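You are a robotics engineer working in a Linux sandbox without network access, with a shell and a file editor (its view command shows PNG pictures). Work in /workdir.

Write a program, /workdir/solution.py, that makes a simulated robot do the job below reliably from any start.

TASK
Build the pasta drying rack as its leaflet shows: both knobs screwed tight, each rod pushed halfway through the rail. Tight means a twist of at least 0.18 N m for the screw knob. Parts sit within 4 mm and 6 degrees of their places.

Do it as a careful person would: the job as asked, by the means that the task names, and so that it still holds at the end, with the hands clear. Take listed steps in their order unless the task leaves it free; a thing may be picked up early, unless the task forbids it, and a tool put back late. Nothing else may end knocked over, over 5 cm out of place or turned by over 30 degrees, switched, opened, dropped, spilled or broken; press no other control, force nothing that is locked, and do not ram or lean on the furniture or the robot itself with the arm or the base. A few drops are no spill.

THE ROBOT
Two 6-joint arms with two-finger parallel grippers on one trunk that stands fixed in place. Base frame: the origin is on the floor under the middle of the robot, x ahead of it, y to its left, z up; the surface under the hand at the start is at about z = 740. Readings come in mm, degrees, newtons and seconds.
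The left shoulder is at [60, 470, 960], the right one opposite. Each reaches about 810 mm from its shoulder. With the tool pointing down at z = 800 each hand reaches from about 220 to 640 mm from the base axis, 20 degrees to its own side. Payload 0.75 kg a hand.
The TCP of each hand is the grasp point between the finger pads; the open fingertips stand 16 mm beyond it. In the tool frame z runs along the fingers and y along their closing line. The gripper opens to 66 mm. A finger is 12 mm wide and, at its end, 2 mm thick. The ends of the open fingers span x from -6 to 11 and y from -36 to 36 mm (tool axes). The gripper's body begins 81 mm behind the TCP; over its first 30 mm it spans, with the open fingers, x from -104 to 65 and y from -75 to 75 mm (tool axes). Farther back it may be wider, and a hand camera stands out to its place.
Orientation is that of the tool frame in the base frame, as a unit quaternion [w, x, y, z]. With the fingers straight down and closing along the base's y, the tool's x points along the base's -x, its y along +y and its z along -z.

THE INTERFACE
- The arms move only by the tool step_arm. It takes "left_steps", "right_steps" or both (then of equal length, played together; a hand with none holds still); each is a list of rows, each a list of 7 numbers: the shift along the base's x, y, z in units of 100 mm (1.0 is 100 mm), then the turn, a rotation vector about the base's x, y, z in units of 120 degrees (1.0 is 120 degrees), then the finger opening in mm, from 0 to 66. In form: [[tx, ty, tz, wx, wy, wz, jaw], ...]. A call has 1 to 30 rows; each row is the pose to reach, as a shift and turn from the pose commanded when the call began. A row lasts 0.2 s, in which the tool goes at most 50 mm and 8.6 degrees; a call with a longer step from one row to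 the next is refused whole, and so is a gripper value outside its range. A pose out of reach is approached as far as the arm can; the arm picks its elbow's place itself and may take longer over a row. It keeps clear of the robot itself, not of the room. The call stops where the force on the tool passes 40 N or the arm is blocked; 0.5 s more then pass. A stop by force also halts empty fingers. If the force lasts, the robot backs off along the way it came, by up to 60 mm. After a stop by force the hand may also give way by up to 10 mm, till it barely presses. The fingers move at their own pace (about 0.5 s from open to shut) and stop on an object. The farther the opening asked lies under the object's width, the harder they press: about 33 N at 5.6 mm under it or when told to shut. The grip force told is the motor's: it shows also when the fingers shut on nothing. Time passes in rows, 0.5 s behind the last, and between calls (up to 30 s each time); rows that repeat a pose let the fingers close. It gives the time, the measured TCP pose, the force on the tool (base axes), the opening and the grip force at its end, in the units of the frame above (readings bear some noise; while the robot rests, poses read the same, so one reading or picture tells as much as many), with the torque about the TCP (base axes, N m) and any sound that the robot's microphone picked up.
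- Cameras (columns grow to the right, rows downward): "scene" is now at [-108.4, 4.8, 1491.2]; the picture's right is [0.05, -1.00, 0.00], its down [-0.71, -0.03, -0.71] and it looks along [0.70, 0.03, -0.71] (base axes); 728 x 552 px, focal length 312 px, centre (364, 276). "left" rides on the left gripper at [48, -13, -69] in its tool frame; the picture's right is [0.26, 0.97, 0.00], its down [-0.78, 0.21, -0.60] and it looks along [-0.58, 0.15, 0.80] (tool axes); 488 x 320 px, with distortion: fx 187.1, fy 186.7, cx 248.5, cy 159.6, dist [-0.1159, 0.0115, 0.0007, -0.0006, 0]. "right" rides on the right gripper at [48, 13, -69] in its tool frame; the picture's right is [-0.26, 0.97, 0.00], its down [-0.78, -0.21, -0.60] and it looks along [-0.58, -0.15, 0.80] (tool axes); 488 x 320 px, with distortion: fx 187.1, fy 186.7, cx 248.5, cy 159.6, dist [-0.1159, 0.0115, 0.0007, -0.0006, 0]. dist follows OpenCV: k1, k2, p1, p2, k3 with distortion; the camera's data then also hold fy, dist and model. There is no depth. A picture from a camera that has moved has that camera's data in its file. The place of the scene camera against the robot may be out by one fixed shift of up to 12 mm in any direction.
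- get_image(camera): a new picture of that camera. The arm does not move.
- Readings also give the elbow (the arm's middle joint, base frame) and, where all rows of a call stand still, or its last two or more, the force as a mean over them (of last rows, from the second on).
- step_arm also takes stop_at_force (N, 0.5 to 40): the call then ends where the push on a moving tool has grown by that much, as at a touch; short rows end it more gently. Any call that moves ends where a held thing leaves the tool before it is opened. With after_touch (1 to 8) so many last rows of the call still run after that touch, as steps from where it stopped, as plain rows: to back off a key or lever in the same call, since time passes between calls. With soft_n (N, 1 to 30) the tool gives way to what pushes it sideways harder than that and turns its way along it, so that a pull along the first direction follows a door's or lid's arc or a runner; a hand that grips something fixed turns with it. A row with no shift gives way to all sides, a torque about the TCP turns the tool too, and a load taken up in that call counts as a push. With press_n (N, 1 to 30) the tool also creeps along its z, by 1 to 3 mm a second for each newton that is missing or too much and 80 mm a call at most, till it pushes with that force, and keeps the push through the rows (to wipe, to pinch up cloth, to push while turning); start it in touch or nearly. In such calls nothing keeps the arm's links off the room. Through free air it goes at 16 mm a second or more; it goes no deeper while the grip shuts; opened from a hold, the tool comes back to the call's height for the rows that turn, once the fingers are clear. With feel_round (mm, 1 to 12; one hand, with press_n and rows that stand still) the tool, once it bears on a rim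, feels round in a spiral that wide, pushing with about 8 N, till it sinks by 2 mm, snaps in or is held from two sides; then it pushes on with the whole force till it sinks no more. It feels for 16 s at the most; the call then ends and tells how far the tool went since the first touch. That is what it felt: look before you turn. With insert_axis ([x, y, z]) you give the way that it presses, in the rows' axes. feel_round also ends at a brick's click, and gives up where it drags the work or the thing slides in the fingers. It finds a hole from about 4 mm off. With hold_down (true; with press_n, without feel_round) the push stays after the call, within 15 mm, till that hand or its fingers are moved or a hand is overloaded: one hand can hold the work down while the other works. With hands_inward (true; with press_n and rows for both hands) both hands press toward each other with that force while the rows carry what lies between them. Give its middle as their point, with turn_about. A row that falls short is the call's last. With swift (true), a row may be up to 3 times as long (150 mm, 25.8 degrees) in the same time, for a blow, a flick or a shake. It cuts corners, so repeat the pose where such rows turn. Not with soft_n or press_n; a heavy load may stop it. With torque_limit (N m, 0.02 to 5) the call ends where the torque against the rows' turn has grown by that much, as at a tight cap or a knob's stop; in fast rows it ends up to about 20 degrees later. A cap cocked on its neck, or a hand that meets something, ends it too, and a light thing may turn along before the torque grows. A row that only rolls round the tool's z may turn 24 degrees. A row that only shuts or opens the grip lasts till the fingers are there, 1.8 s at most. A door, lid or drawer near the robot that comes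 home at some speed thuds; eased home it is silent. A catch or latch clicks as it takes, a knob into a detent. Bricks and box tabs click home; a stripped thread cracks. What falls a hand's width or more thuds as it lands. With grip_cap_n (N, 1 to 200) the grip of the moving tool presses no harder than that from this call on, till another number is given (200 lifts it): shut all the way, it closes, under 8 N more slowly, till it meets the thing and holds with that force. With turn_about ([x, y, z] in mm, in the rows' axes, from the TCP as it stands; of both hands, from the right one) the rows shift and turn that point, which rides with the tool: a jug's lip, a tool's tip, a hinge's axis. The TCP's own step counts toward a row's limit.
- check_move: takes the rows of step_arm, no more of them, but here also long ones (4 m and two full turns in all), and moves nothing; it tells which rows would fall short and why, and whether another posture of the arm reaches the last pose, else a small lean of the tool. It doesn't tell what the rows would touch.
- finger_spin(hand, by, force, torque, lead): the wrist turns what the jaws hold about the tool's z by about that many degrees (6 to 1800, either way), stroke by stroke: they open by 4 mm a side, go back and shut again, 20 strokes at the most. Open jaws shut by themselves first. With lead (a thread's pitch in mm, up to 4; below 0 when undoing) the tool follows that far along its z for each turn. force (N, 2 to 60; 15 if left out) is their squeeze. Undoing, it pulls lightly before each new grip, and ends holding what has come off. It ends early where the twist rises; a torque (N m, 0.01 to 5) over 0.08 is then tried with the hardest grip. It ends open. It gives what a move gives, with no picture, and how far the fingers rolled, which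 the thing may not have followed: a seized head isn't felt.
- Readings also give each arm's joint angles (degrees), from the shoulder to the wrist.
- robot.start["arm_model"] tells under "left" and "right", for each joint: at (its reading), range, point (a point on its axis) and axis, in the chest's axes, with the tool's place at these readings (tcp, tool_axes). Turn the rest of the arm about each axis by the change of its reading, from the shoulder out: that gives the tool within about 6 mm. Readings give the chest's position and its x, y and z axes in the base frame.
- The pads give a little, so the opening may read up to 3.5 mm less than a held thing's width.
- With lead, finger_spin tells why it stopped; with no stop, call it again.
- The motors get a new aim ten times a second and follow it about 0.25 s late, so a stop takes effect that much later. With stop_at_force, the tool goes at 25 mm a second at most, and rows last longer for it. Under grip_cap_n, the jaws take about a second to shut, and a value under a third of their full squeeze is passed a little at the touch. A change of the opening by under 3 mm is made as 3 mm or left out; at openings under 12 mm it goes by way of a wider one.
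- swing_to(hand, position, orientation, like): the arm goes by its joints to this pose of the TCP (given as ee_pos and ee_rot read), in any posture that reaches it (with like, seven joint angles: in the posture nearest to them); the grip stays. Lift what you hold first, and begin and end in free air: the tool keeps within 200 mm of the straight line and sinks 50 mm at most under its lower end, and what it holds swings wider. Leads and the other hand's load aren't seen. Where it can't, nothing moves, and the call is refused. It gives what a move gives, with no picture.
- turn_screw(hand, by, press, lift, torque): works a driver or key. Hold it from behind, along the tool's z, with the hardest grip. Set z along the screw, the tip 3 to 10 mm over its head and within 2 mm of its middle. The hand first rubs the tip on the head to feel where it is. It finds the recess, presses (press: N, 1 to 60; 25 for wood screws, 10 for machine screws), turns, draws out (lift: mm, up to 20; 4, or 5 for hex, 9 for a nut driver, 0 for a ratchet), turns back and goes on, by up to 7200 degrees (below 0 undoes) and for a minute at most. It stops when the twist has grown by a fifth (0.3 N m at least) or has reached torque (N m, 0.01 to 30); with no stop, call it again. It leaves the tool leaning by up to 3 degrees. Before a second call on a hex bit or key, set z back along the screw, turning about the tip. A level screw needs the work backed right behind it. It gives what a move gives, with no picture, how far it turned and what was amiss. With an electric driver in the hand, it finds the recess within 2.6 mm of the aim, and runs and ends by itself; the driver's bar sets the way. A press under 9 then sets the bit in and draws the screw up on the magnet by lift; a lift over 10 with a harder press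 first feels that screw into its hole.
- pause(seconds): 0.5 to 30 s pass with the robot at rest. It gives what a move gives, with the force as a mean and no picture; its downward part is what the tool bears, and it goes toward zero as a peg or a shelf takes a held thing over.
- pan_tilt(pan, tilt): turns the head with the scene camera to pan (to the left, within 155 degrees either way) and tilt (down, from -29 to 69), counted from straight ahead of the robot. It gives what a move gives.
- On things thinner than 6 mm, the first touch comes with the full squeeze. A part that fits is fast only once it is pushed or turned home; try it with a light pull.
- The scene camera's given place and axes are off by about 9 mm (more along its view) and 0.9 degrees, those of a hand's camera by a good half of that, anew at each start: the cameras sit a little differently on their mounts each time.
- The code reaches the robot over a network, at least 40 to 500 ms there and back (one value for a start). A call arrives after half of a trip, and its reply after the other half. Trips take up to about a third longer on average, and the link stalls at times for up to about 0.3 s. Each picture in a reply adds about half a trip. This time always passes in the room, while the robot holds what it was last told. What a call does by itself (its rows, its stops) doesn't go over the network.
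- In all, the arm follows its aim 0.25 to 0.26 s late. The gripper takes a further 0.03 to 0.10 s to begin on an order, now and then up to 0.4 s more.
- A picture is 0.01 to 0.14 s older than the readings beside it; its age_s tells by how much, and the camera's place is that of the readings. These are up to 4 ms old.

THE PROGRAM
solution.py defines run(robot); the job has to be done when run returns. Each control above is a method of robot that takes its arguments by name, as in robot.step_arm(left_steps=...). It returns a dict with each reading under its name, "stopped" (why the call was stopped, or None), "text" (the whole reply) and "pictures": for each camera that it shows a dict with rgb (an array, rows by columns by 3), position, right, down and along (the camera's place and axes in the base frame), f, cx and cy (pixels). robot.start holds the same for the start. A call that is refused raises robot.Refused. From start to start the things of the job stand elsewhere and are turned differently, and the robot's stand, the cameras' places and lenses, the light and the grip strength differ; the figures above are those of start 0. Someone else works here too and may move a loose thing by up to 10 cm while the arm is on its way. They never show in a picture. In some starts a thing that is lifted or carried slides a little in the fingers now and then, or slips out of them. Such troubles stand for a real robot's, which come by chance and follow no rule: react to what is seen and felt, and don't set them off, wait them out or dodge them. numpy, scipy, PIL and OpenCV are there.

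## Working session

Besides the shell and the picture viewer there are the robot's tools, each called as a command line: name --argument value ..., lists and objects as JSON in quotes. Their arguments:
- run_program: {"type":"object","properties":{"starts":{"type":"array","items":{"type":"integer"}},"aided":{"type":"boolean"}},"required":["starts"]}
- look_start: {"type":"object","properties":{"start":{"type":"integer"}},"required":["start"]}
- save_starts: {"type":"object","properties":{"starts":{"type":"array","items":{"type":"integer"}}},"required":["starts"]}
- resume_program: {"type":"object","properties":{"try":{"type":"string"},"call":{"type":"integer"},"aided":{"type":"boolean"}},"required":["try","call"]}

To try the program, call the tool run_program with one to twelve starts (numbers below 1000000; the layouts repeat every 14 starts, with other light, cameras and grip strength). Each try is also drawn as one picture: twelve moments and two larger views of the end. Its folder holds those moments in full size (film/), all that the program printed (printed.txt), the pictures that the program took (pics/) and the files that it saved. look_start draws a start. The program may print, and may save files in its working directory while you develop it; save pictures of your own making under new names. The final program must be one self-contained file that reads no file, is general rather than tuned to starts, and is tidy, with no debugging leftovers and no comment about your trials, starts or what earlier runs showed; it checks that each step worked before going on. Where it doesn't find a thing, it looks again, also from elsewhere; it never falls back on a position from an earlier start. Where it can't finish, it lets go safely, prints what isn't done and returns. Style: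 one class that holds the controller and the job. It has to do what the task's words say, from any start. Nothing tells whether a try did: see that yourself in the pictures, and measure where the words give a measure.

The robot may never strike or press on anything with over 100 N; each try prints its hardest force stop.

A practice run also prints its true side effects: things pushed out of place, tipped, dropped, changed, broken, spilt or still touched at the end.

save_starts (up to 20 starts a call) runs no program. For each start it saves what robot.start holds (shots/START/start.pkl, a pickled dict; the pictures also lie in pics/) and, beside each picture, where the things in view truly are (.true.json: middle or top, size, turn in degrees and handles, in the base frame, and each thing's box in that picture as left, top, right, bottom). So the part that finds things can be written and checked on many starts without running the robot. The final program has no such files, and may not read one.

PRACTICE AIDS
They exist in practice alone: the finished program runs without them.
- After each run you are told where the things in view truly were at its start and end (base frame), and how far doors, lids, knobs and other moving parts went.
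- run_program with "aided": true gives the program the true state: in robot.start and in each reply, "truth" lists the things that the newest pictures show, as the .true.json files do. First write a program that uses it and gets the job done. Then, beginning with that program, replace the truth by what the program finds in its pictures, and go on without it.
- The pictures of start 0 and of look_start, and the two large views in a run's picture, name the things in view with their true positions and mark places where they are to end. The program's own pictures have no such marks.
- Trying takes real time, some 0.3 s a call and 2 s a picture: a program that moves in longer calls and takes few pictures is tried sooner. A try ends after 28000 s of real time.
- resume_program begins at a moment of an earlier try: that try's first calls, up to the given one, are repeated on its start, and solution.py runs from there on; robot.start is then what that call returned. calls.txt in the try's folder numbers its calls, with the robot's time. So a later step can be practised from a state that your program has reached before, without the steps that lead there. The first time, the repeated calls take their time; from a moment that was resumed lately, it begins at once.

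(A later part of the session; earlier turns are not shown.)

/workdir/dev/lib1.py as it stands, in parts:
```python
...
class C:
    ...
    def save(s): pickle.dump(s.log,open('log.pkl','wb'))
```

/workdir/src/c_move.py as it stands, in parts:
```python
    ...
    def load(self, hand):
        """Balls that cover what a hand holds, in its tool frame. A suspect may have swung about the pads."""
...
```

View /workdir/dev/end039_0.png

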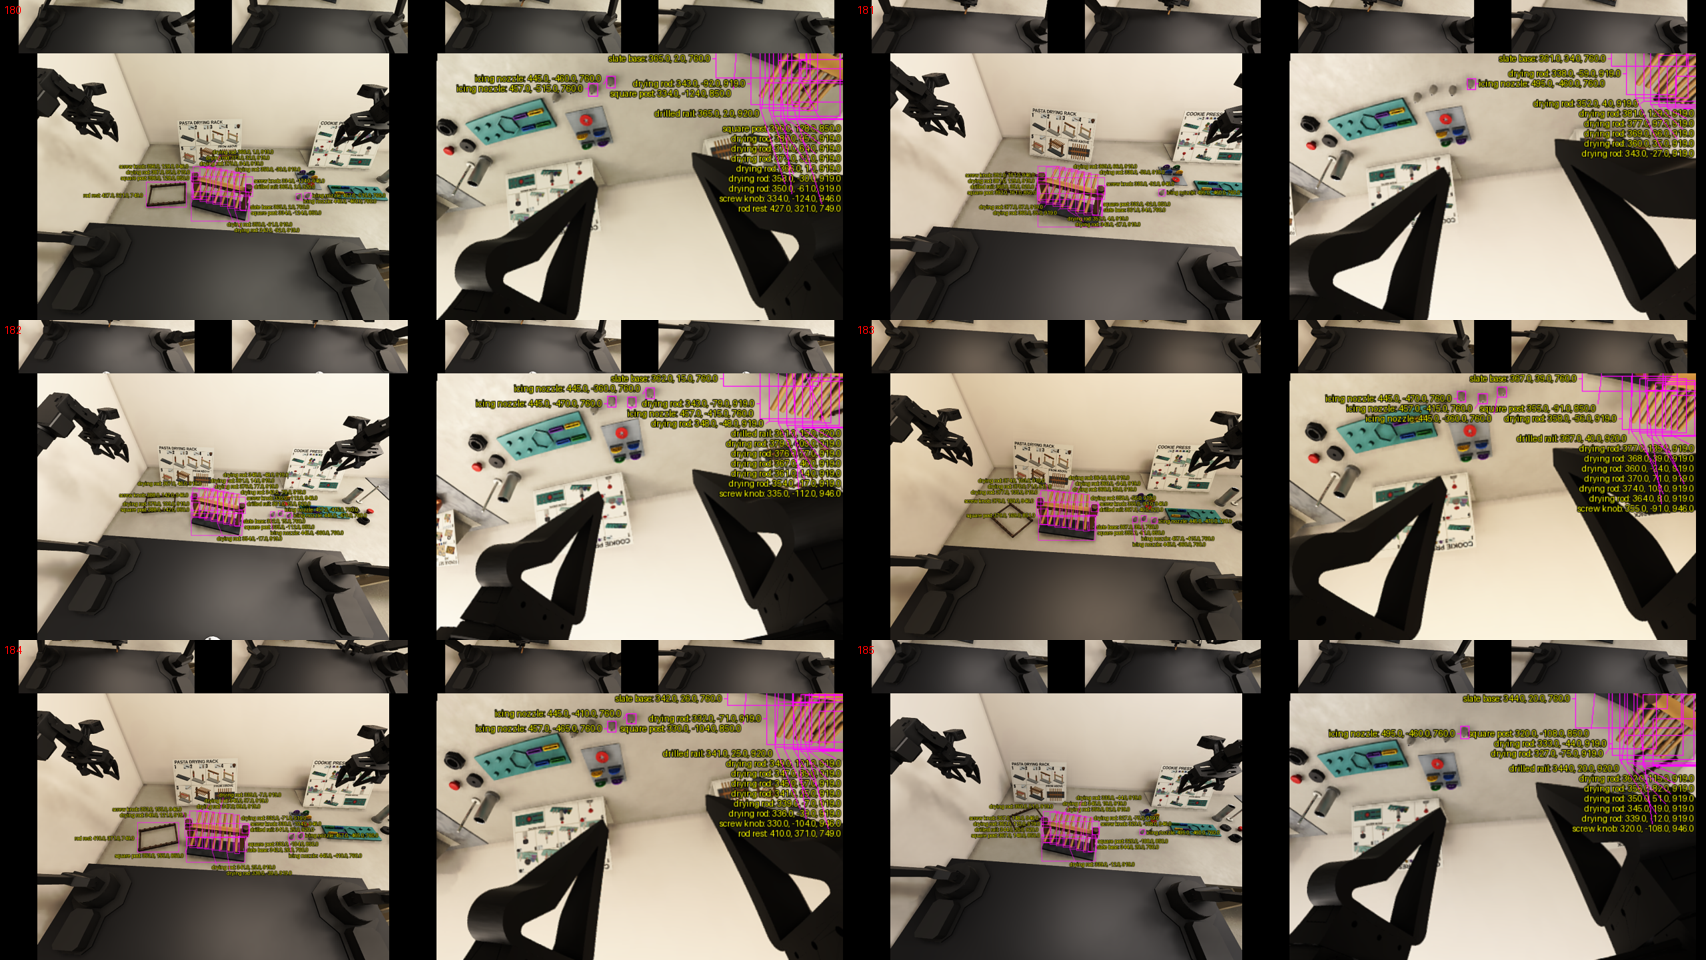

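View /workdir/dev/end039_1.png

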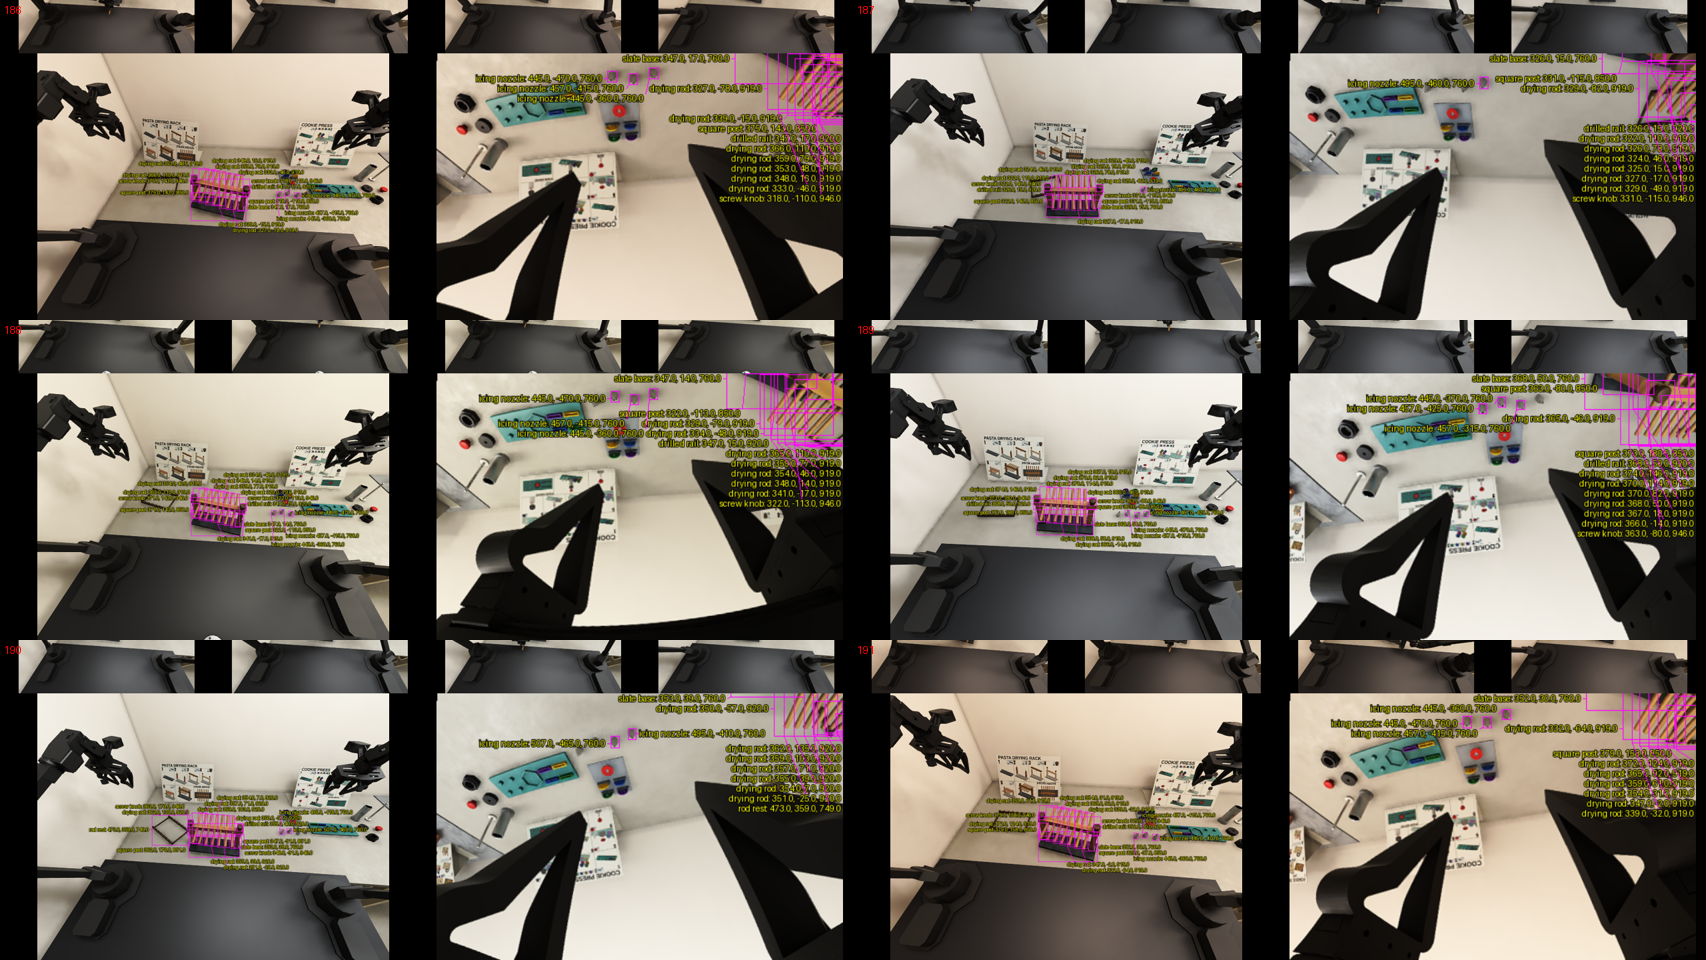

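```bash
cd /workdir; sed -n 218,246p runs/039_start183/calls.txt | tr '\n' ';'; echo; sed -n 128,158p runs/039_start185/calls.txt | tr '\n' ';'; echo; ls runs/039_start183/pics | grep png | awk -F_ '$1>=135 && $1<=175' | tr '\n' ' '; echo; ls runs/039_start183/pics | head -5; cat runs/039_start183/pics/$(ls runs/039_start183/pics | grep json | head -1) | head -30; cat src/f_hand.py
```

```text
218 335.2 s get_image;219 336.8 s step_arm;220 336.9 s get_image;221 338.3 s step_arm;222 339.5 s step_arm;223 340.9 s step_arm;224 342.0 s step_arm;225 343.0 s step_arm;226 344.1 s step_arm;227 345.6 s step_arm;228 347.1 s step_arm;229 348.7 s step_arm;230 348.9 s get_image;231 354.3 s step_arm;232 356.5 s step_arm;233 357.3 s swing_to;234 358.2 s swing_to;235 359.1 s swing_to;236 359.9 s swing_to;237 360.7 s swing_to;238 361.6 s swing_to;239 362.6 s step_arm;240 364.1 s step_arm;241 365.7 s step_arm;242 368.6 s step_arm;243 368.7 s get_image;244 368.9 s get_image;245 371.6 s step_arm;246 371.8 s get_image;
128 272.6 s step_arm;129 274.3 s step_arm;130 276.2 s step_arm;131 276.7 s get_image;132 277.3 s get_image;133 281.2 s step_arm;134 281.5 s get_image;135 283.5 s step_arm;136 283.9 s get_image;137 285.6 s step_arm;138 287.4 s step_arm;139 288.6 s step_arm;140 290.3 s step_arm;141 292.3 s step_arm;142 292.6 s get_image;143 295.6 s step_arm;144 296.9 s swing_to;145 298.0 s swing_to;146 299.1 s swing_to;147 300.2 s swing_to;148 306.2 s step_arm;149 308.2 s step_arm;150 309.2 s swing_to;151 310.3 s swing_to;152 311.6 s step_arm;153 313.2 s step_arm;154 315.2 s step_arm;155 318.7 s step_arm;156 319.0 s get_image;157 319.6 s get_image;158 323.4 s step_arm;
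135_right.png 136_left.png 141_right.png 142_left.png 144_right.png 145_left.png 147_right.png 148_left.png 151_right.png 152_left.png 154_right.png 155_left.png 158_right.png 159_left.png 163_right.png 164_left.png 166_right.png 167_left.png 170_right.png 171_left.png 174_right.png 175_left.png 
000_left.json
000_left.png
000_right.json
000_right.png
000_scene.json
{"position": [317.9, 191.2, 1100.5], "right": [-0.2551, 0.9669, 0.0082], "down": [0.7801, 0.2008, 0.5926], "along": [0.5713, 0.1576, -0.8054], "f": 187.1, "cx": 248.5, "cy": 159.6, "fy": 186.7, "dist": [-0.1159, 0.0115, 0.0007, -0.0006, 0], "model": "radial", "age_s": 0.049}
    # ------------------------------------------------------------ handling parts

    def access(self, hand, tools, opening, ignore=()):
        """How awkward it is to come to these tool poses, or to leave them, along the fingers."""
        return self.strain(hand, tools, opening, ignore) + self.strain(hand, tools @ pose(-BACK * Z), opening, ignore, 18)

    def choose(self, name, hands, hold, places, stand_off, place_costs=0.0):
        """The best hand, grip and place for taking a part to one of these places, or None."""
        options, tools = [], self.where(name) @ hold.grips
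        for hand in hands:
            pick = 1 + tools[:, 2, 2] + self.access(hand, tools, hold.opening) + self.strain(hand, pose(50 * Z) @ tools, hold.opening)
            pick += self.rng.uniform(0, self.unrest, len(pick))
            good = np.argsort(pick)[:np.isfinite(pick).sum()]
            good = np.r_[good[:15], self.rng.permutation(good[15:])[:45]]
            ends = places[:, None] @ hold.grips[good]
            total = pick[good] + np.reshape(place_costs, (-1, 1))
            total = (total + self.access(hand, ends, hold.opening, [name])
                     + self.strain(hand, pose(stand_off) @ ends, hold.opening, [name]))
            if np.isfinite(total).any():
                place, k = np.unravel_index(total.argmin(), total.shape)
                options.append(SimpleNamespace(cost=total.min(), name=name, hand=hand, hold=hold,
                                               grip=hold.grips[good[k]], place=place))
        return cheapest(options)

    def landmarks(self, name):
        """The parts that fix the camera's pose, and last the one that is looked for."""
        return [n for n in self.parts() if n != name and self.nodes[n].kind in ("base", "rail", "post")
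                and self.nodes[n].parent not in HANDS] + [name]

    def sight(self, hand, name, slack):
        """Looks at a part that the hand is near, and which may have been shifted by about so much."""
        play = self.resting(self.where(name), slack, spin=slack * (3 if name.startswith("post") else 1))
        if not self.look(hand, self.landmarks(name), {name: play}).fits[name].seen:
            self.suspects.add(name)
            raise Setback(f"the {name} is not where it was")

    def take(self, plan):
        """Closes the hand on a part, after two looks at it from near by; returns the grip made."""
        name, hand = plan.name, plan.hand

        def goal(back):
            T = self.where(name) @ plan.grip
            tips = carry(T, lattice((-6, 11), (-plan.hold.opening / 2, plan.hold.opening / 2), [16]))
            return pose(max(TABLE + 0.5 - tips[:, 2].min(), 0) * Z) @ T @ pose(-back * Z)

        self.jaw[hand] = OPEN
        hovers = np.array([goal(back) for back in (80, 60, 40)])
        self.travel(hand, self.reach(hand, hovers[(self.strain(hand, hovers, OPEN) + [0, 1, 2]).argmin()]))
        self.sight(hand, name, 3)
        self.jaw[hand] = plan.hold.opening
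        self.glide(hand, goal(32), 20)
        self.sight(hand, name, 2)
        self.glide(hand, goal(16))
        self.settle(hand, goal(16), (1.2, 1.2, 4))
        if not self.glide(hand, goal(0), 6):
            raise Setback(f"the hand met something on its way to the {name}")
        self.settle(hand, goal(0), (1.5, 1.5, 2))
        if not self.pinch(hand, plan.hold):
            self.suspects.add(name)
            raise Setback(f"the hand missed the {name}")
        return plan.grip @ nudge(twist(inv(self.where(name) @ plan.grip) @ self.where(hand)) * [1, 0, 1, 0, 1, 0])

    def pinch(self, hand, hold):
        self.width[hand] = hold.width
        self.set_jaw(hand, 0)
        return self.grips(hand) and self.opening[hand] < hold.width + 3

    def grips(self, hand):
        """Whether the fingers are still kept apart by the place that they were to pinch."""
        return self.opening[hand] > max(self.width[hand] - 5, 2.5)

    def grasp(self, plan):
        """Takes a part, which from now on goes with the hand."""
        self.add(plan.name, plan.hand, inv(self.take(plan)), np.zeros(6), self.nodes[plan.name].kind)
        slot = self.nodes[plan.name].slot
        self.P[slot, slot] = self.slip(plan.name, 1.5)

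    def fetch(self, plan):
        """Takes a part and lifts it."""
        self.grasp(plan)
        self.glide(plan.hand, pose(15 * Z) @ self.where(plan.hand), 6)
        self.glide(plan.hand, pose(35 * Z) @ self.where(plan.hand), 15)
        self.check_grip(plan.name, [plan.hand])

    def slip(self, name, size):
        """Covariance of a part's slip between the pads."""
        A = adjoint(inv(self.nodes[name].T) @ pose(PAD))
        return A @ np.diag(np.square(np.array([1, 0.2, 1, 0.4, 1.5, 0.4]) * size)) @ A.T

    def check_grip(self, name, cameras):
        """Sees how a part now sits in the fingers; returns all the parts that were seen."""
        node, seen, missed = self.nodes[name], set(), False
        if not self.grips(node.parent):
            raise Setback(f"the {name} has slipped out")
        for camera in cameras:
            view = self.look(camera, self.landmarks(name), {name: self.slip(name, 2.5)})
            if not view.fits[name].seen:
                view.fits.update(self.track(view, [name], {name: self.slip(name, 7)}))
            seen |= {n for n, fit in view.fits.items() if fit.seen}
            missed |= view.fits[name].wrong > 0.25
        if missed and name not in seen:
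            self.suspects.add(name)
            raise Setback(f"the {name} has shifted in the fingers")
        return seen

    def let_go(self, hand, opening):
        self.set_jaw(hand, opening)
        self.glide(hand, self.where(hand) @ pose(-20 * Z), 7)
        self.glide(hand, self.where(hand) @ pose((20 - BACK) * Z), 15)

    def arcs(self, name, tools):
        """For each tool pose, shifts that lead down to it round the far end of the held part, in case that hangs down."""
        node, angles = self.nodes[name], np.linspace(90, 0, 30)[:, None] * DEG
        lever = max(PAD - carry(node.T, SHAPES[node.kind].balls[:, :3]), key=np.linalg.norm) * (name in self.suspects)
        levers = (tools[:, :3, :3] @ lever * [1, 1, 0])[:, None]
        return pose(levers * (np.cos(angles) - 1) + np.linalg.norm(levers, axis=-1, keepdims=True) * np.sin(angles) * Z)

    def set_down(self, name, places, costs):
        """Stands the held part at the best of these places on the table; tells whether the hand can get to one."""
        node = self.nodes[name]
        hand, tools = node.parent, pose(3 * Z) @ places @ inv(node.T)
        opening, arcs = max(self.width[hand] + 20, 36), self.arcs(name, tools)
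        costs = (costs + self.access(hand, tools, opening)
                 + self.strain(hand, pose(42 * Z) @ arcs[:, ::6] @ tools[:, None], opening).max(1))
        if np.isinf(costs.min()):
            return False
        place, arc = places[costs.argmin()], arcs[costs.argmin()]

        def goal(height):
            return pose(height * Z) @ place @ inv(node.T)

        self.travel(hand, self.reach(hand, arc[0] @ goal(45)))
        self.look(hand, self.landmarks(name), {name: self.slip(name, 3)})
        if name in self.suspects:
            self.set_jaw(hand, 0, LIGHT_GRIP)
            self.glide(hand, arc[0] @ goal(10), 6)
            self.follow(hand, arc @ goal(10), 8)
        self.glide(hand, goal(10))
        self.glide(hand, goal(-1.5), 4, push=-1.0 * Z)
        T = pose([*self.where(name)[:2, 3] - place[:2, 3], 0]) @ place
        self.add(name, None, T, self.resting(T, 2), node.kind)
        self.let_go(hand, opening)
        self.sight(hand, name, 1)
        return True

    def free_places(self, name, wish, lie):
        """Free places on the table for a part, and their costs, of which wish gives a share."""
        kind, room, n = self.nodes[name].kind, self.room([name]), 3000
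        spots = self.rng.uniform([240, -450, TABLE], [620, 450, TABLE], (n, 3))
        yaws, spins = self.rng.uniform(-180, 180, (2, n, 1))
        places = pose(spots, yaws * Z) @ lie @ pose(turn=spins * SHAPES[kind].axis)
        free = room(carry(places, SHAPES[kind].inside) @ [1, 1j, 0]).min(1)
        way = np.linalg.norm(spots - self.where(name)[:3, 3], axis=1)
        costs = wish(places) + 2 * np.maximum(1 - free / 90, 0) + way / 600 + 100 * (free < 25)
        best = np.argsort(costs)[:120]
        return places[best], costs[best]

    def relocate(self, name, wish):
        """Moves a part to a free spot of the table, if a hand can; wish gives a cost for each place."""
        shape = SHAPES[self.nodes[name].kind]
        for lie in shape.stands:
            places, costs = self.free_places(name, wish, lie)
            plan = cheapest(self.choose(name, HANDS, hold, places, 45 * Z, costs) for hold in shape.holds)
            if plan:
                self.fetch(plan)
                if not self.set_down(name, places, costs):
                    self.put_down(name)
                return True
        return False

    def bring_near(self, kind, hands, wish=lambda places: 0):
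        """Moves a loose part of a kind to where these hands have it within good reach."""
        if not any(self.relocate(name, lambda places: self.within_reach(hands, places) + wish(places))
                   for name in sorted(self.loose(kind), key=lambda n: self.within_reach(hands, self.where(n)[None])[0])):
            raise Setback(f"no {kind} is within reach")

    def put_down(self, name):
        """Puts a held part on the table, wherever the hand can."""
        hand, shape = self.nodes[name].parent, SHAPES[self.nodes[name].kind]
        if not any(self.set_down(name, *self.free_places(name, lambda places: self.within_reach([hand], places), lie))
                   for lie in shape.stands + shape.lies):
            raise Setback(f"there is no place for the {name}")

    @staticmethod
    def within_reach(hands, places):
        """A cost for places, by how far they lie from the best ground of all these hands.

        A part that lies on its side is best turned with its top toward the arm.
        """
        return np.max([((np.linalg.norm(way, axis=1) - 450) / 90)**2 + 3 * (places[:, :2, 2] * unit(way)).sum(1)
                       for hand in hands for way in [places[:, :2, 3] - SHOULDER[hand][:2]]], 0)

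    def drag(self, end, centres, directions):
        """Drags the base through these poses by one socket; tells whether a hand can do that."""
        hold, rack, options = SHAPES["base"].holds[0], ["base 1"] + self.mounted(), []
        track = pose(np.c_[centres.real, centres.imag, np.full(len(centres), TABLE)],
                     np.outer(np.angle(directions, deg=True), Z))
        grips = pose(end * SOCKET_X * X) @ hold.grips
        for hand in HANDS:
            tools = self.where("base 1") @ grips
            cost = (1 + tools[:, 2, 2] + self.access(hand, tools, hold.opening) + self.access(hand, track[-1] @ grips, hold.opening, rack)
                    + 2 * self.strain(hand, track[:, None] @ grips, hold.opening, rack).max(0))
            cost[np.abs(np.diff(self.reach(hand, track[:, None] @ grips), axis=0)).max((0, 2), initial=0) > 40] = np.inf
            options.append(SimpleNamespace(cost=cost.min(), name="base 1", hand=hand, hold=hold, grip=grips[cost.argmin()]))
        plan = cheapest(options)
        if plan.cost == np.inf:
            return False
        hand, grip = plan.hand, self.take(plan)
        self.follow(hand, track @ grip, 12, DRAG * unit((track[-1] @ grip - self.where(hand))[:3, 3]) + 2 * Z)
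        d = twist(self.where(hand) @ inv(grip))
        T = pose([d[0], d[1], TABLE], d[5] * Z)
        self.add("base 1", None, T, self.resting(T, 5), "base")
        self.let_go(hand, hold.opening)
        self.look("scene", self.landmarks("base 1"))
        self.sight(hand, "base 1", 1)
        return True

    def move_base(self):
        """Drags the base a stroke nearer to where both arms can work, or moves a knob out of its way."""
        rack, knobs = ["base 1"] + self.mounted(), self.loose("knob")
        plans, bold = self.drag_plans(rack), self.drag_plans(rack + knobs)
        if bold[0][0] + 3 < plans[0][0]:
            swept = np.concatenate([np.ravel(z + u * np.linspace(-110, 110, 6)[:, None]) for _, z, u in bold[0][1]]
                                   + [[complex(*self.where("base 1")[:2, 3])]])

            def distance(places):
                return np.abs(places[:, 0, 3, None] + 1j * places[:, 1, 3, None] - swept).min(1)

            name = min(knobs, key=lambda n: distance(self.where(n)[None])[0])
            if self.relocate(name, lambda places: np.minimum(*(self.within_reach([h], places) for h in HANDS))
                             + np.maximum(140 - distance(places), 0) / 10):
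                return
        for _, strokes in plans[:60]:
            if not strokes:
                break
            if self.drag(*strokes[0]):
                return
        self.bench = self.where("base 1")
```

```bash
cd /workdir; python3 - <<'E'
from PIL import Image, ImageDraw
import glob,json
sel=[(183,n) for n in (218,220,230,243,244,246)]+[(185,n) for n in (134,136,142,156,157,159)]
W=Image.new('RGB',(488*3,320*4))
for i,(s,n) in enumerate(sel):
    f=glob.glob(f'runs/039_start{s}/pics/{n:03d}_*.png')
    if not f: continue
    im=Image.open(f[0]).convert('RGB').resize((488,320)); ImageDraw.Draw(im).text((4,4),f[0][5:],fill=(255,0,0)); W.paste(im,(i%3*488,i//3*320))
    print(s,n,f[0][-9:],json.load(open(f[0][:-3]+'json'))['position'],json.load(open(f[0][:-3]+'json'))['along'])
W.save('dev/m.png')
E
grep -n "def read" -A28 src/b_see.py
```

```text
183 230 right.png [332.0, -133.8, 987.2] [0.2553, 0.5452, -0.7986]
183 243 _left.png [480.8, 19.8, 901.7] [-0.811, -0.0889, -0.5783]
183 246 right.png [519.6, -222.8, 883.9] [0.8386, -0.1708, -0.5172]
185 136 right.png [340.0, 66.0, 960.5] [0.3605, 0.884, -0.2977]
185 157 right.png [332.1, 30.9, 951.2] [0.3568, 0.892, -0.2777]
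46:    def read(self, reply):
47-        self.reply, self.halted = reply, reply["stopped"] or "out of reach" in reply["text"]
48-        for hand in HANDS:
49-            w, *xyz = reply[hand + "_ee_rot"]
50-            told = pose(reply[hand + "_ee_pos"], Rotation.from_quat([*xyz, w]).as_rotvec() / DEG)
51-            self.locate(hand, np.delete(np.array(reply[hand + "_joint angles"], float), 2), 0.035, told)
52-            self.opening[hand] = reply[hand + "_gripper_width"]
53-
54-    def locate(self, hand, q, sigma, told):
55-        """Takes in joint angles of some accuracy, refined by the tool's pose as it is told."""
56-        F = links(hand, q)
57-        weight = np.array([10, 10, 10, 15, 15, 15])
58-        J = adjoint(inv(F[6])) @ joint_twists(hand, F) * weight[:, None]
59-        q = q + np.linalg.solve(J.T @ J + np.eye(6) / sigma**2, J.T @ (twist(inv(F[6]) @ told) * weight))
60-        node, keep = self.nodes[hand], np.exp(-np.linalg.norm(q - self.q.get(hand, q)) / 80)
61-        node.T = nudge(keep * twist(node.T))
62-        self.P[node.slot] *= keep
63-        self.P[:, node.slot] *= keep
64-        self.P[node.slot, node.slot] += (1 - keep**2) * np.diag(np.square(WOBBLE))
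65-        self.q[hand] = q
66-
67-    def true_angles(self, hand, q):
68-        offset, give = self.errors[hand].value.reshape(2, 6)
69-        return q + offset + give * loads(hand, q)
70-
71-    def true_links(self, hand, q):
72-        stand = self.nodes[hand + " stand"].T @ pose(-SHOULDER[hand])
73-        F = stand @ links(hand, self.true_angles(hand, q))
74-        F[..., 6, :, :] = F[..., 6, :, :] @ self.nodes[hand].T
```

View /workdir/dev/m.png

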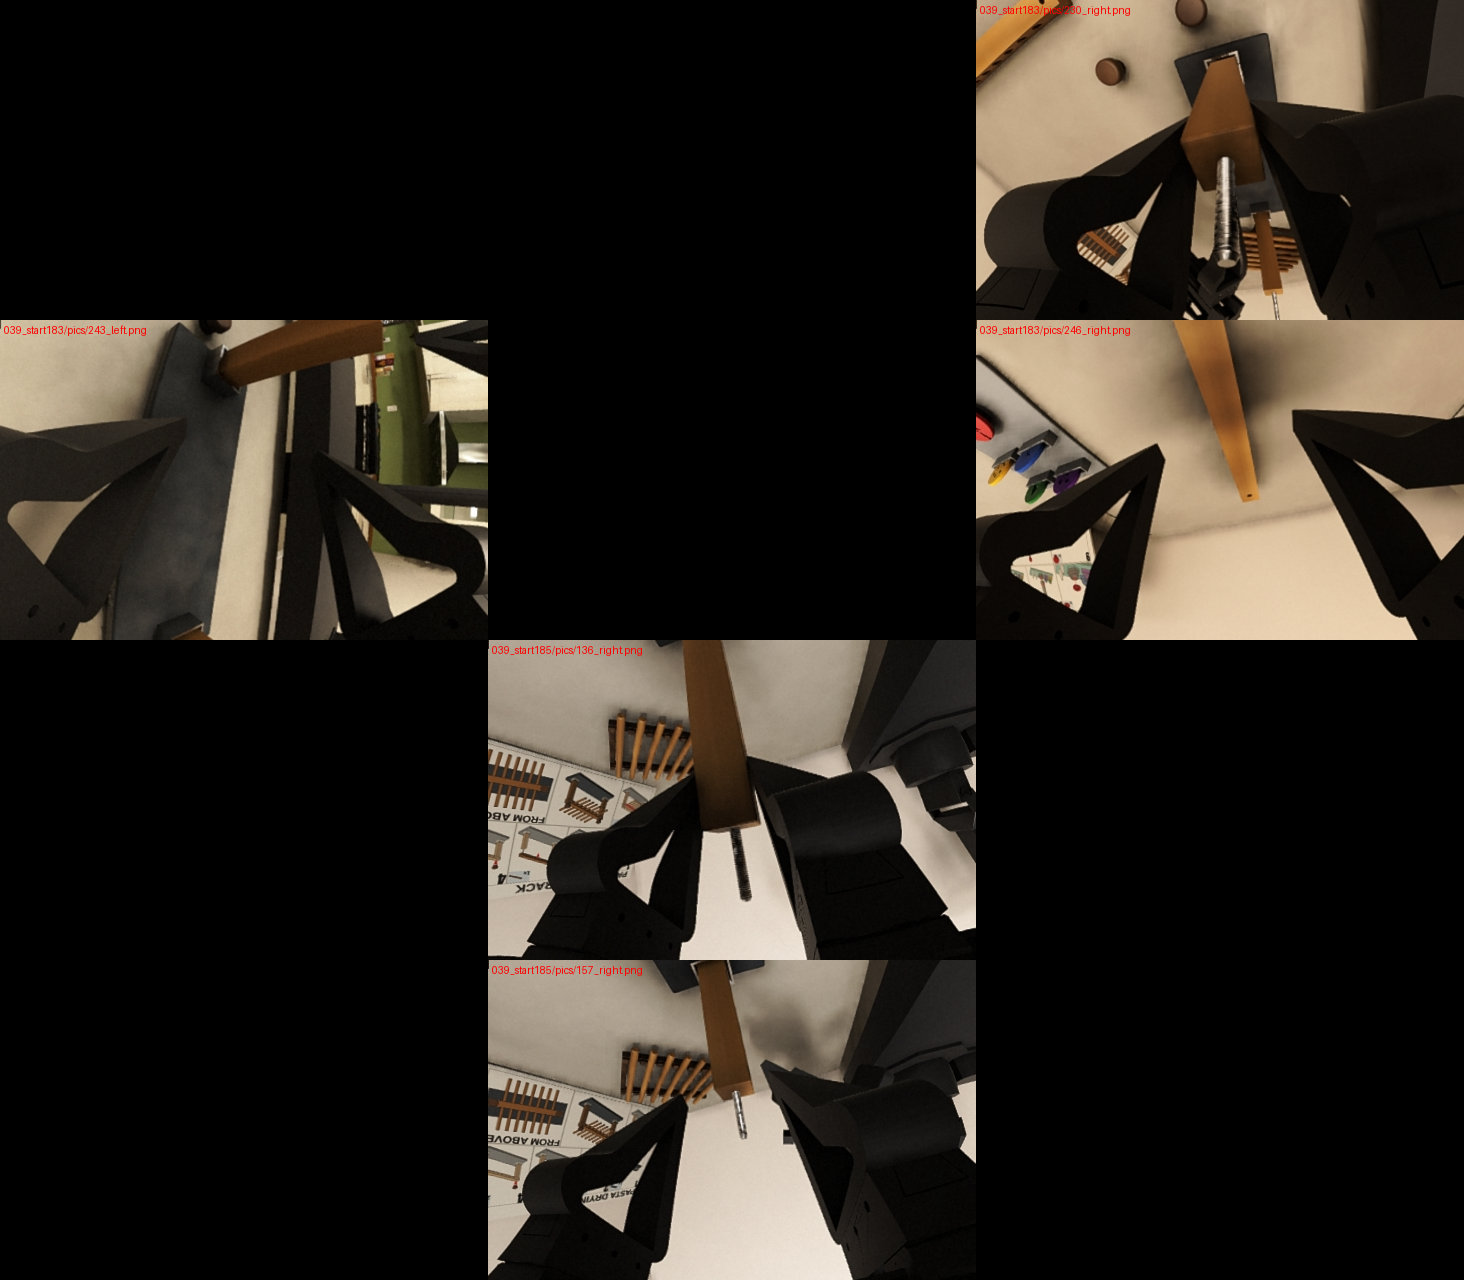

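```bash
cd /workdir; python3 - <<'E'
from PIL import Image, ImageDraw
import glob,json,re
out=[]
for s,stop in ((183,232),(185,143)):
    calls=[l.split() for l in open(f'runs/039_start{s}/calls.txt')]
    gi=[int(c[0]) for c in calls if c[3]=='get_image']
    pics=sorted(f for f in glob.glob(f'runs/039_start{s}/pics/*.png') if not f.split('/')[-1].startswith('000'))
    print(s,len(gi),len(pics))
    k=max(i for i,n in enumerate(gi) if n<stop)
    for i in range(k-2,k+4): out.append((s,gi[i],pics[i])); print(gi[i],pics[i],json.load(open(pics[i][:-3]+'json'))['position'])
W=Image.new('RGB',(488*3,320*4))
for i,(s,n,f) in enumerate(out):
    im=Image.open(f).convert('RGB').resize((488,320)); ImageDraw.Draw(im).text((4,4),f'{s} call {n} {f[-13:]}',fill=(255,0,0)); W.paste(im,(i%3*488,i//3*320))
W.save('dev/m.png')
E
```

```text
183 329 329
218 runs/039_start183/pics/246_right.png [519.6, -222.8, 883.9]
220 runs/039_start183/pics/248_right.png [534.1, -223.1, 840.2]
230 runs/039_start183/pics/258_right.png [546.6, -223.3, 852.8]
243 runs/039_start183/pics/272_scene.png [-114.2, 6.6, 1483.2]
244 runs/039_start183/pics/273_left.png [287.6, 417.2, 1228.2]
246 runs/039_start183/pics/275_left.png [304.4, 229.1, 1144.7]
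185 274 274
134 runs/039_start185/pics/160_right.png [594.8, -252.4, 899.6]
136 runs/039_start185/pics/162_right.png [611.5, -212.9, 876.2]
142 runs/039_start185/pics/169_right.png [624.4, -187.5, 907.7]
156 runs/039_start185/pics/184_scene.png [-114.3, 6.3, 1483.1]
157 runs/039_start185/pics/185_left.png [288.4, 419.1, 1230.7]
159 runs/039_start185/pics/187_left.png [151.5, 98.0, 1161.0]
```

View /workdir/dev/m.png

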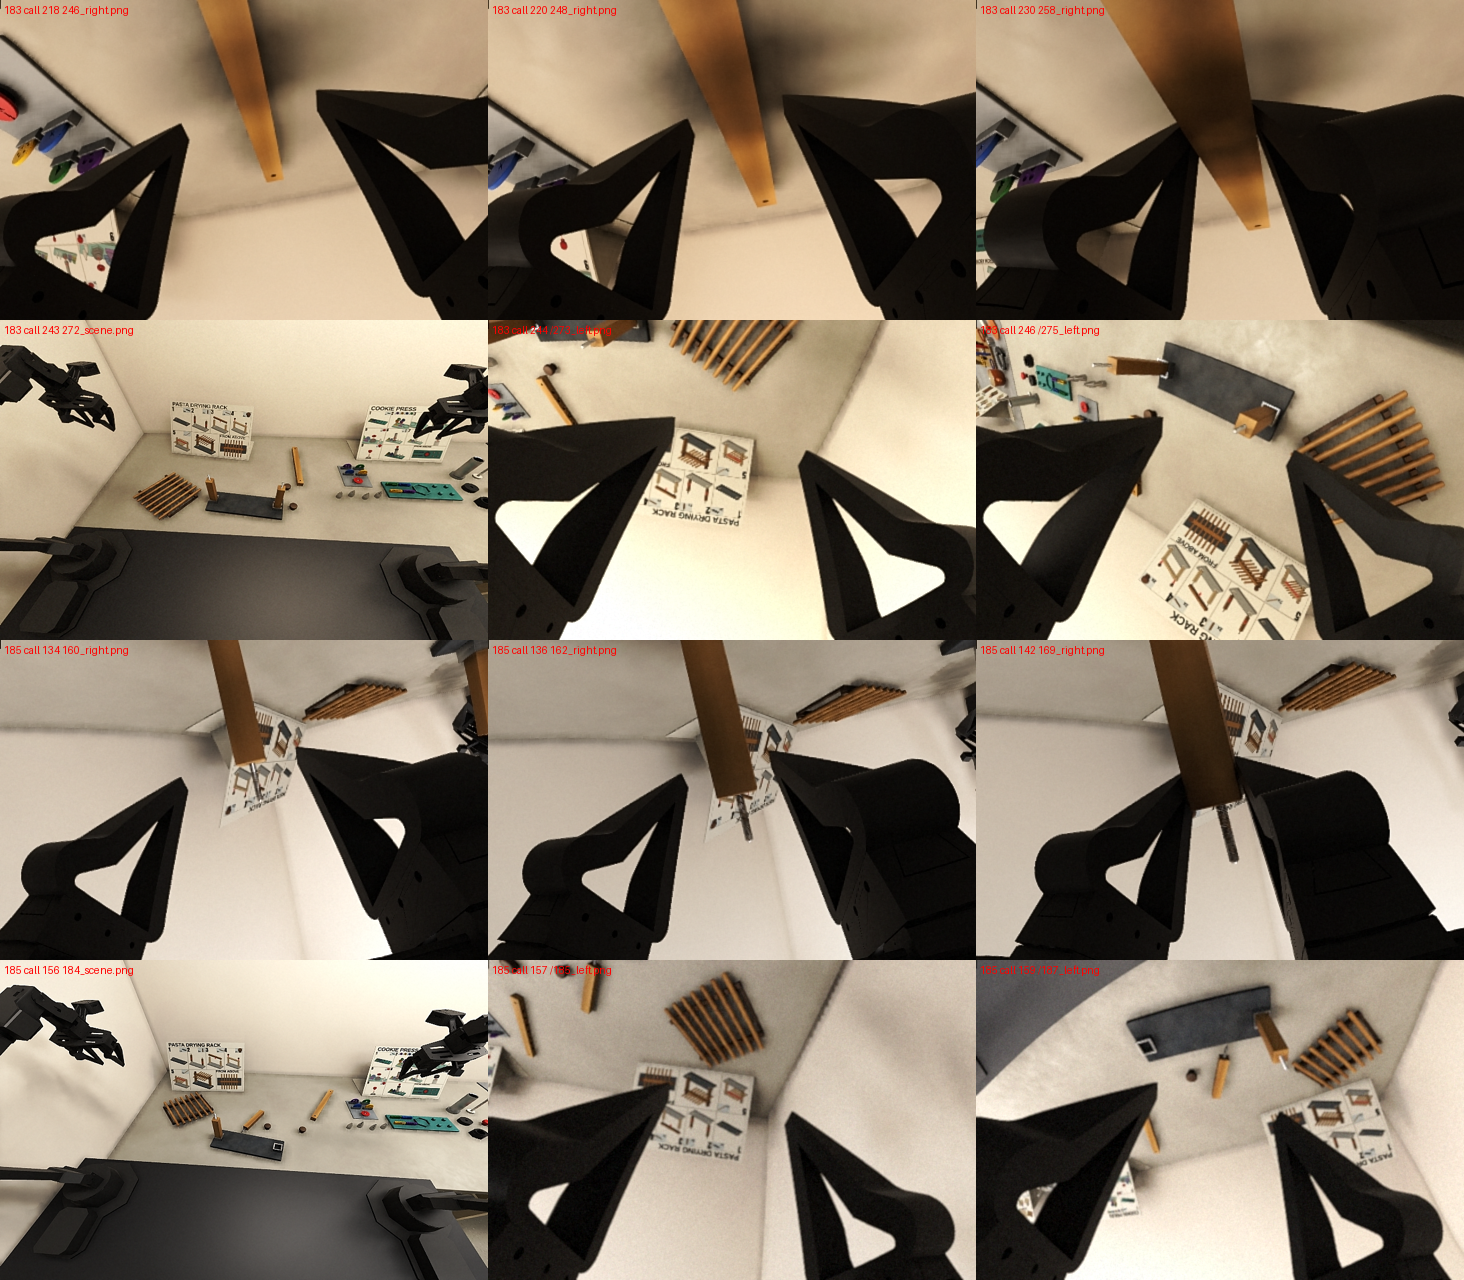

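```bash
cd /workdir; python3 - <<'E'
from PIL import Image, ImageDraw
import glob,json,re
out=[]
for s in (187,188):
    calls=[l.split() for l in open(f'runs/039_start{s}/calls.txt')]
    gi=[(int(c[0]),c[1]) for c in calls if c[3]=='get_image']
    sw=[int(c[0]) for c in calls if c[3]=='swing_to']; print(s,sw)
    pics=sorted((f for f in glob.glob(f'runs/039_start{s}/pics/*.png') if not f.split('/')[-1].startswith('000')),key=lambda f:int(f.split('/')[-1].split('_')[0]))
    sc=[(n,f) for n,f in zip(gi,pics) if 'scene' in f]; print([(n,f[-13:]) for n,f in sc])
    out+=[(s,n,f) for n,f in sc][:12]
W=Image.new('RGB',(420*4,200*((len(out)+3)//4)))
for i,(s,n,f) in enumerate(out):
    im=Image.open(f).convert('RGB').crop((170,180,540,356)).resize((420,200)); ImageDraw.Draw(im).text((4,4),f'{s} call {n}',fill=(255,0,0)); W.paste(im,(i%4*420,i//4*200))
W.save('dev/m.png')
E
cmp solution.py dev/final_039.py && cmp solution.py runs/039_start191/solution.py && echo same
```

```text
187 [3, 4, 170, 171, 173, 174, 312, 313, 402, 403, 613, 614, 919, 920, 921, 922]
[((6, '7.4'), '007_scene.png'), ((23, '41.9'), '029_scene.png'), ((53, '134.8'), '067_scene.png'), ((70, '162.3'), '087_scene.png'), ((83, '182.6'), '102_scene.png'), ((96, '198.8'), '116_scene.png'), ((179, '315.3'), '207_scene.png'), ((196, '350.1'), '225_scene.png')]
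188 [3, 4, 44, 45, 46, 47, 74, 75, 76, 77, 340, 341, 445, 446, 873, 874, 875, 876]
[((6, '9.2'), '007_scene.png'), ((23, '45.3'), '029_scene.png'), ((52, '149.6'), '067_scene.png'), ((69, '188.9'), '087_scene.png'), ((82, '216.7'), '102_scene.png'), ((101, '271.6'), '124_scene.png'), ((113, '297.8'), '137_scene.png'), ((127, '321.7'), '152_scene.png')]
same
```

View /workdir/dev/m.png

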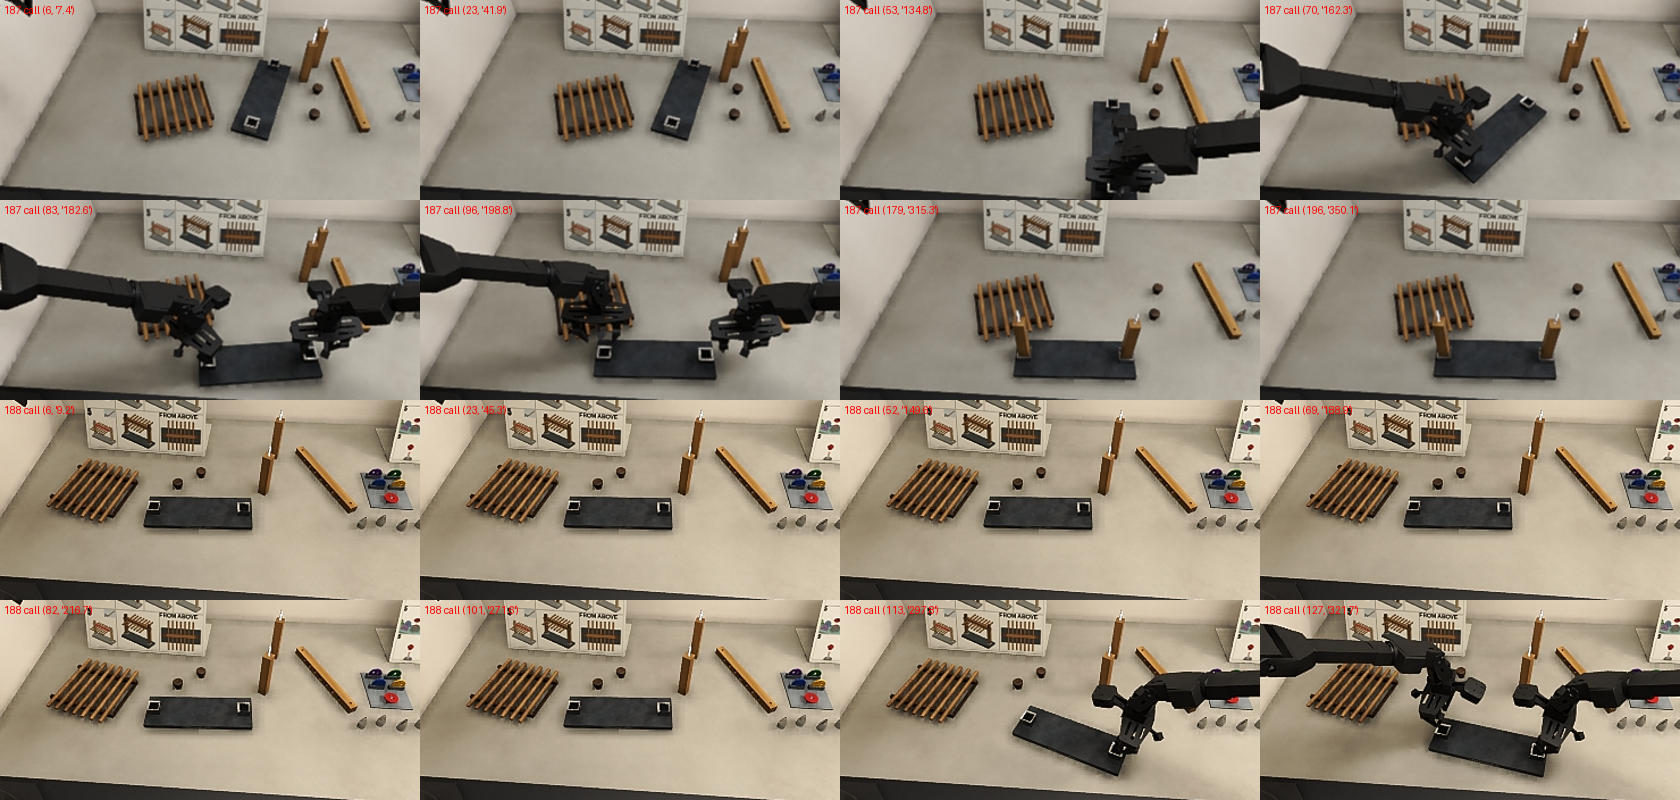

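```bash
cd /workdir; python3 - <<'E'
from PIL import Image, ImageDraw
import glob,json,re
s=188
calls=[l.split() for l in open(f'runs/039_start{s}/calls.txt')]
gi=[int(c[0]) for c in calls if c[3]=='get_image']
pics=sorted((f for f in glob.glob(f'runs/039_start{s}/pics/*.png') if not f.split('/')[-1].startswith('000')),key=lambda f:int(f.split('/')[-1].split('_')[0]))
out=[(n,f) for n,f in zip(gi,pics) if 38<=n<=44 or 70<=n<=74 or 102<=n<=112]
W=Image.new('RGB',(488*3,320*((len(out)+2)//3)))
for i,(n,f) in enumerate(out):
    im=Image.open(f).convert('RGB').resize((488,320)); ImageDraw.Draw(im).text((4,4),f'{s} call {n} {f[-13:]}',fill=(255,0,0)); W.paste(im,(i%3*488,i//3*320))
W.save('dev/m.png')
E
sed -n 195,300p src/b_see.py
```

```text
        keep = np.minimum((out * face1).sum(1), (out * face2).sum(1)) >= 0
        facing = np.array([(sight * face1).sum(1), (sight * face2).sum(1)])
        keep &= (np.abs(facing).max(0) > 0.1) | ~face1.any(1)
        # Seen at a grazing angle, the slate mirrors the table.
        keep &= (facing.max(0) > 0.25) | (rows[:, 13] != SLATE)
        keep[flat] = facing[0, flat] > 0.25
        points = centre + rows[:, 12:13] * out
        keep &= in_picture(view.lens, carry(seen_from, points))
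        own = [(T @ box, half) for box, half in shape.core]
        eye, spots, (solid, wooden) = view.T[:3, 3], carry(T, points[keep]), surroundings
        backed = hidden(spots, 11 * spots - 10 * eye, own if kind == "knob" else wooden, view.balls[:0]) & (rows[keep, 13] <= BROWN)
        keep[keep] = ~hidden(spots, eye, solid + own, view.balls) & ~backed
        points, tangent, out = points[keep], tangent[keep], out[keep]
        uv, ahead, beside = (project(view.lens, carry(seen_from, points + d))
                             for d in (0, 0.1 * tangent, 0.1 * out))
        normal = unit((ahead - uv)[:, ::-1] * [1, -1])
        normal *= np.sign((normal * (beside - uv)).sum(1))[:, None]
        weight = np.minimum(1, 10 * np.linalg.norm(ahead - uv, axis=1))
        moved = project(view.lens, carry(seen_from @ nudge(0.01 * np.eye(6)), points))
        return uv, normal, rows[keep, 13].astype(int), weight, ((moved - uv) * normal).sum(-1).T / 0.01

    @staticmethod
    def temper(view, information, count):
        """A factor that allows for the likeness of neighbouring points' errors, and for the outline's."""
        return inv((1 + count / 50) * view.lens.noise**2 * np.eye(6) + information @ np.diag(np.square(MODEL_ERROR)))

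    def fit(self, view, kind, start, doubt, surroundings, x=np.zeros(6), limit=30):
        """Fits a part's outline to a picture, given a pose with this covariance and a first guess."""
        prior, reach, spread = inv(doubt + 1e-6 * np.eye(6)), None, 0
        for _ in range(6):
            T = start @ nudge(x)
            uv, normal, material, weight, J = self.contour(view, kind, T, surroundings)
            if len(uv) < 8:
                return SimpleNamespace(T=start, shown=0, matched=0, share=0, wrong=0, score=0, spread=spread, shift=0)
            first = reach is None
            if first:
                spread = np.sqrt(((J @ doubt) * J).sum(1).max())
                reach = np.clip(3 * spread, 3, limit)
            found, polarity = edge_candidates(view.image, uv, normal, material, int(reach))
            d = np.zeros(8)
            if first:
                guesses = self.rng.multivariate_normal(np.zeros(6), doubt, int(50 * reach), method="eigh")
                guesses *= min(1, reach / spread / 2.5)
                guesses[0] = 0
                miss = np.abs((guesses @ J.T)[..., None] - found).min(-1)
                score = np.exp(-miss**2 / (0.03 * reach**2 + 1)) @ weight
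                d[:6] = guesses[(score - 0.1 * ((guesses @ prior) * guesses).sum(1)).argmax()]
            for k in range(7):
                pick = np.abs(found - (J @ d[:6])[:, None]).argmin(1)[:, None]
                K = np.c_[J, np.ones(len(J)), np.take_along_axis(polarity, pick, 1)]
                offset = np.take_along_axis(found, pick, 1)[:, 0]
                miss = offset - K @ d
                w = np.clip(1 - (miss / max(1.3, 0.45 * reach * 0.8**k))**2, 0, 1)**2 * weight / 0.4**2
                A, b = K.T @ (w[:, None] * K) + np.diag([0] * 6 + [16, 10]), K.T @ (w * offset)
                d = np.linalg.solve(A + np.pad(prior, (0, 2)), b - np.r_[prior @ x, 0, 0])
            x = x + d[:6]
            if reach <= 3 and not first:
                break
            reach = max(3, reach / 2.5)
        good = np.abs(offset - K @ d) < 1
        across = (J @ d[:6])[:, None, None] + np.array([[-2.0], [2.0]])
        inner, outer = sample(view.image, uv[:, None] + across * normal[:, None]).transpose(1, 0, 2)
        wrong = (~good & (material == SHAPES[kind].material) & ~looks_like(SHAPES[kind].material, inner)
                 & (np.linalg.norm(inner - outer, axis=1) < 0.3 * outer.mean(1)) & (inner.mean(1) > 0.3))
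        # The edges' brightness bias is eliminated.
        bias = A[:6, 6:] @ inv(A[6:, 6:])
        A, b = A[:6, :6] - bias @ A[6:, :6], b[:6] - bias @ b[6:]
        temper = self.temper(view, A, good.sum())
        shown = max((good | (material == SHAPES[kind].material)).sum(), 1)
        return SimpleNamespace(T=start @ nudge(x), about=T, information=temper @ A, gradient=temper @ b,
                               shown=shown, matched=good.sum(), share=good.sum() / shown, wrong=wrong.sum() / shown,
                               score=good.sum() - wrong.sum() - 0.5 * x @ prior @ x, spread=spread, shift=np.abs(J @ x).max(),
                               uv=uv, good=good, miss=offset - K @ d, bad=wrong, material=material,  # dev
                               surprise=np.sqrt(x @ prior @ x))

    def track(self, view, names, play):
        """Updates the filter with these parts' outlines in the newest picture.

        For some parts, play holds the covariance of a shift that they may have made, along with
        all that is mounted on them.
        """
        results, shifts = {}, np.zeros_like(self.P)
        for name, covariance in play.items():
            shifts[self.nodes[name].slot, self.nodes[name].slot] = covariance
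        for name in names:
            G = self.relative(name, "shot")[1]
            still, doubt = G @ self.P @ G.T, G @ (self.P + shifts) @ G.T
            given = (view, self.nodes[name].kind, self.where(name), doubt, self.surroundings(name))
            fit = self.fit(*given)
            for guess in self.rng.multivariate_normal(np.zeros(6), doubt, int(min(2 * fit.spread, 30)), method="eigh"):
                if fit.share < 0.8 or fit.wrong > 0.04:
                    fit = max(fit, self.fit(*given, guess, 12), key=lambda f: f.score)
            fit.seen = (fit.matched >= 10 + fit.shift / 2 and fit.share > min(0.35 + 0.03 * fit.shift, 0.65)
                        and fit.wrong < 0.12 and fit.surprise < 7)
            if fit.seen:
                pull = fit.gradient + fit.information @ twist(inv(self.where(name)) @ fit.about)
                stayed, moved = (pull @ S @ np.linalg.solve(M, pull) - np.linalg.slogdet(M)[1]
                                 for S in (still, doubt) for M in [np.eye(6) + fit.information @ S])
                fit.moved = moved > stayed + 3
                if fit.moved:
                    made = shifts * G.any(0)
                    self.P, shifts = self.P + made, shifts - made
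                self.fuse(name, "shot", inv(view.T) @ fit.about, fit.information, fit.gradient)
                self.refresh(view)
            results[name] = fit
        return results
```

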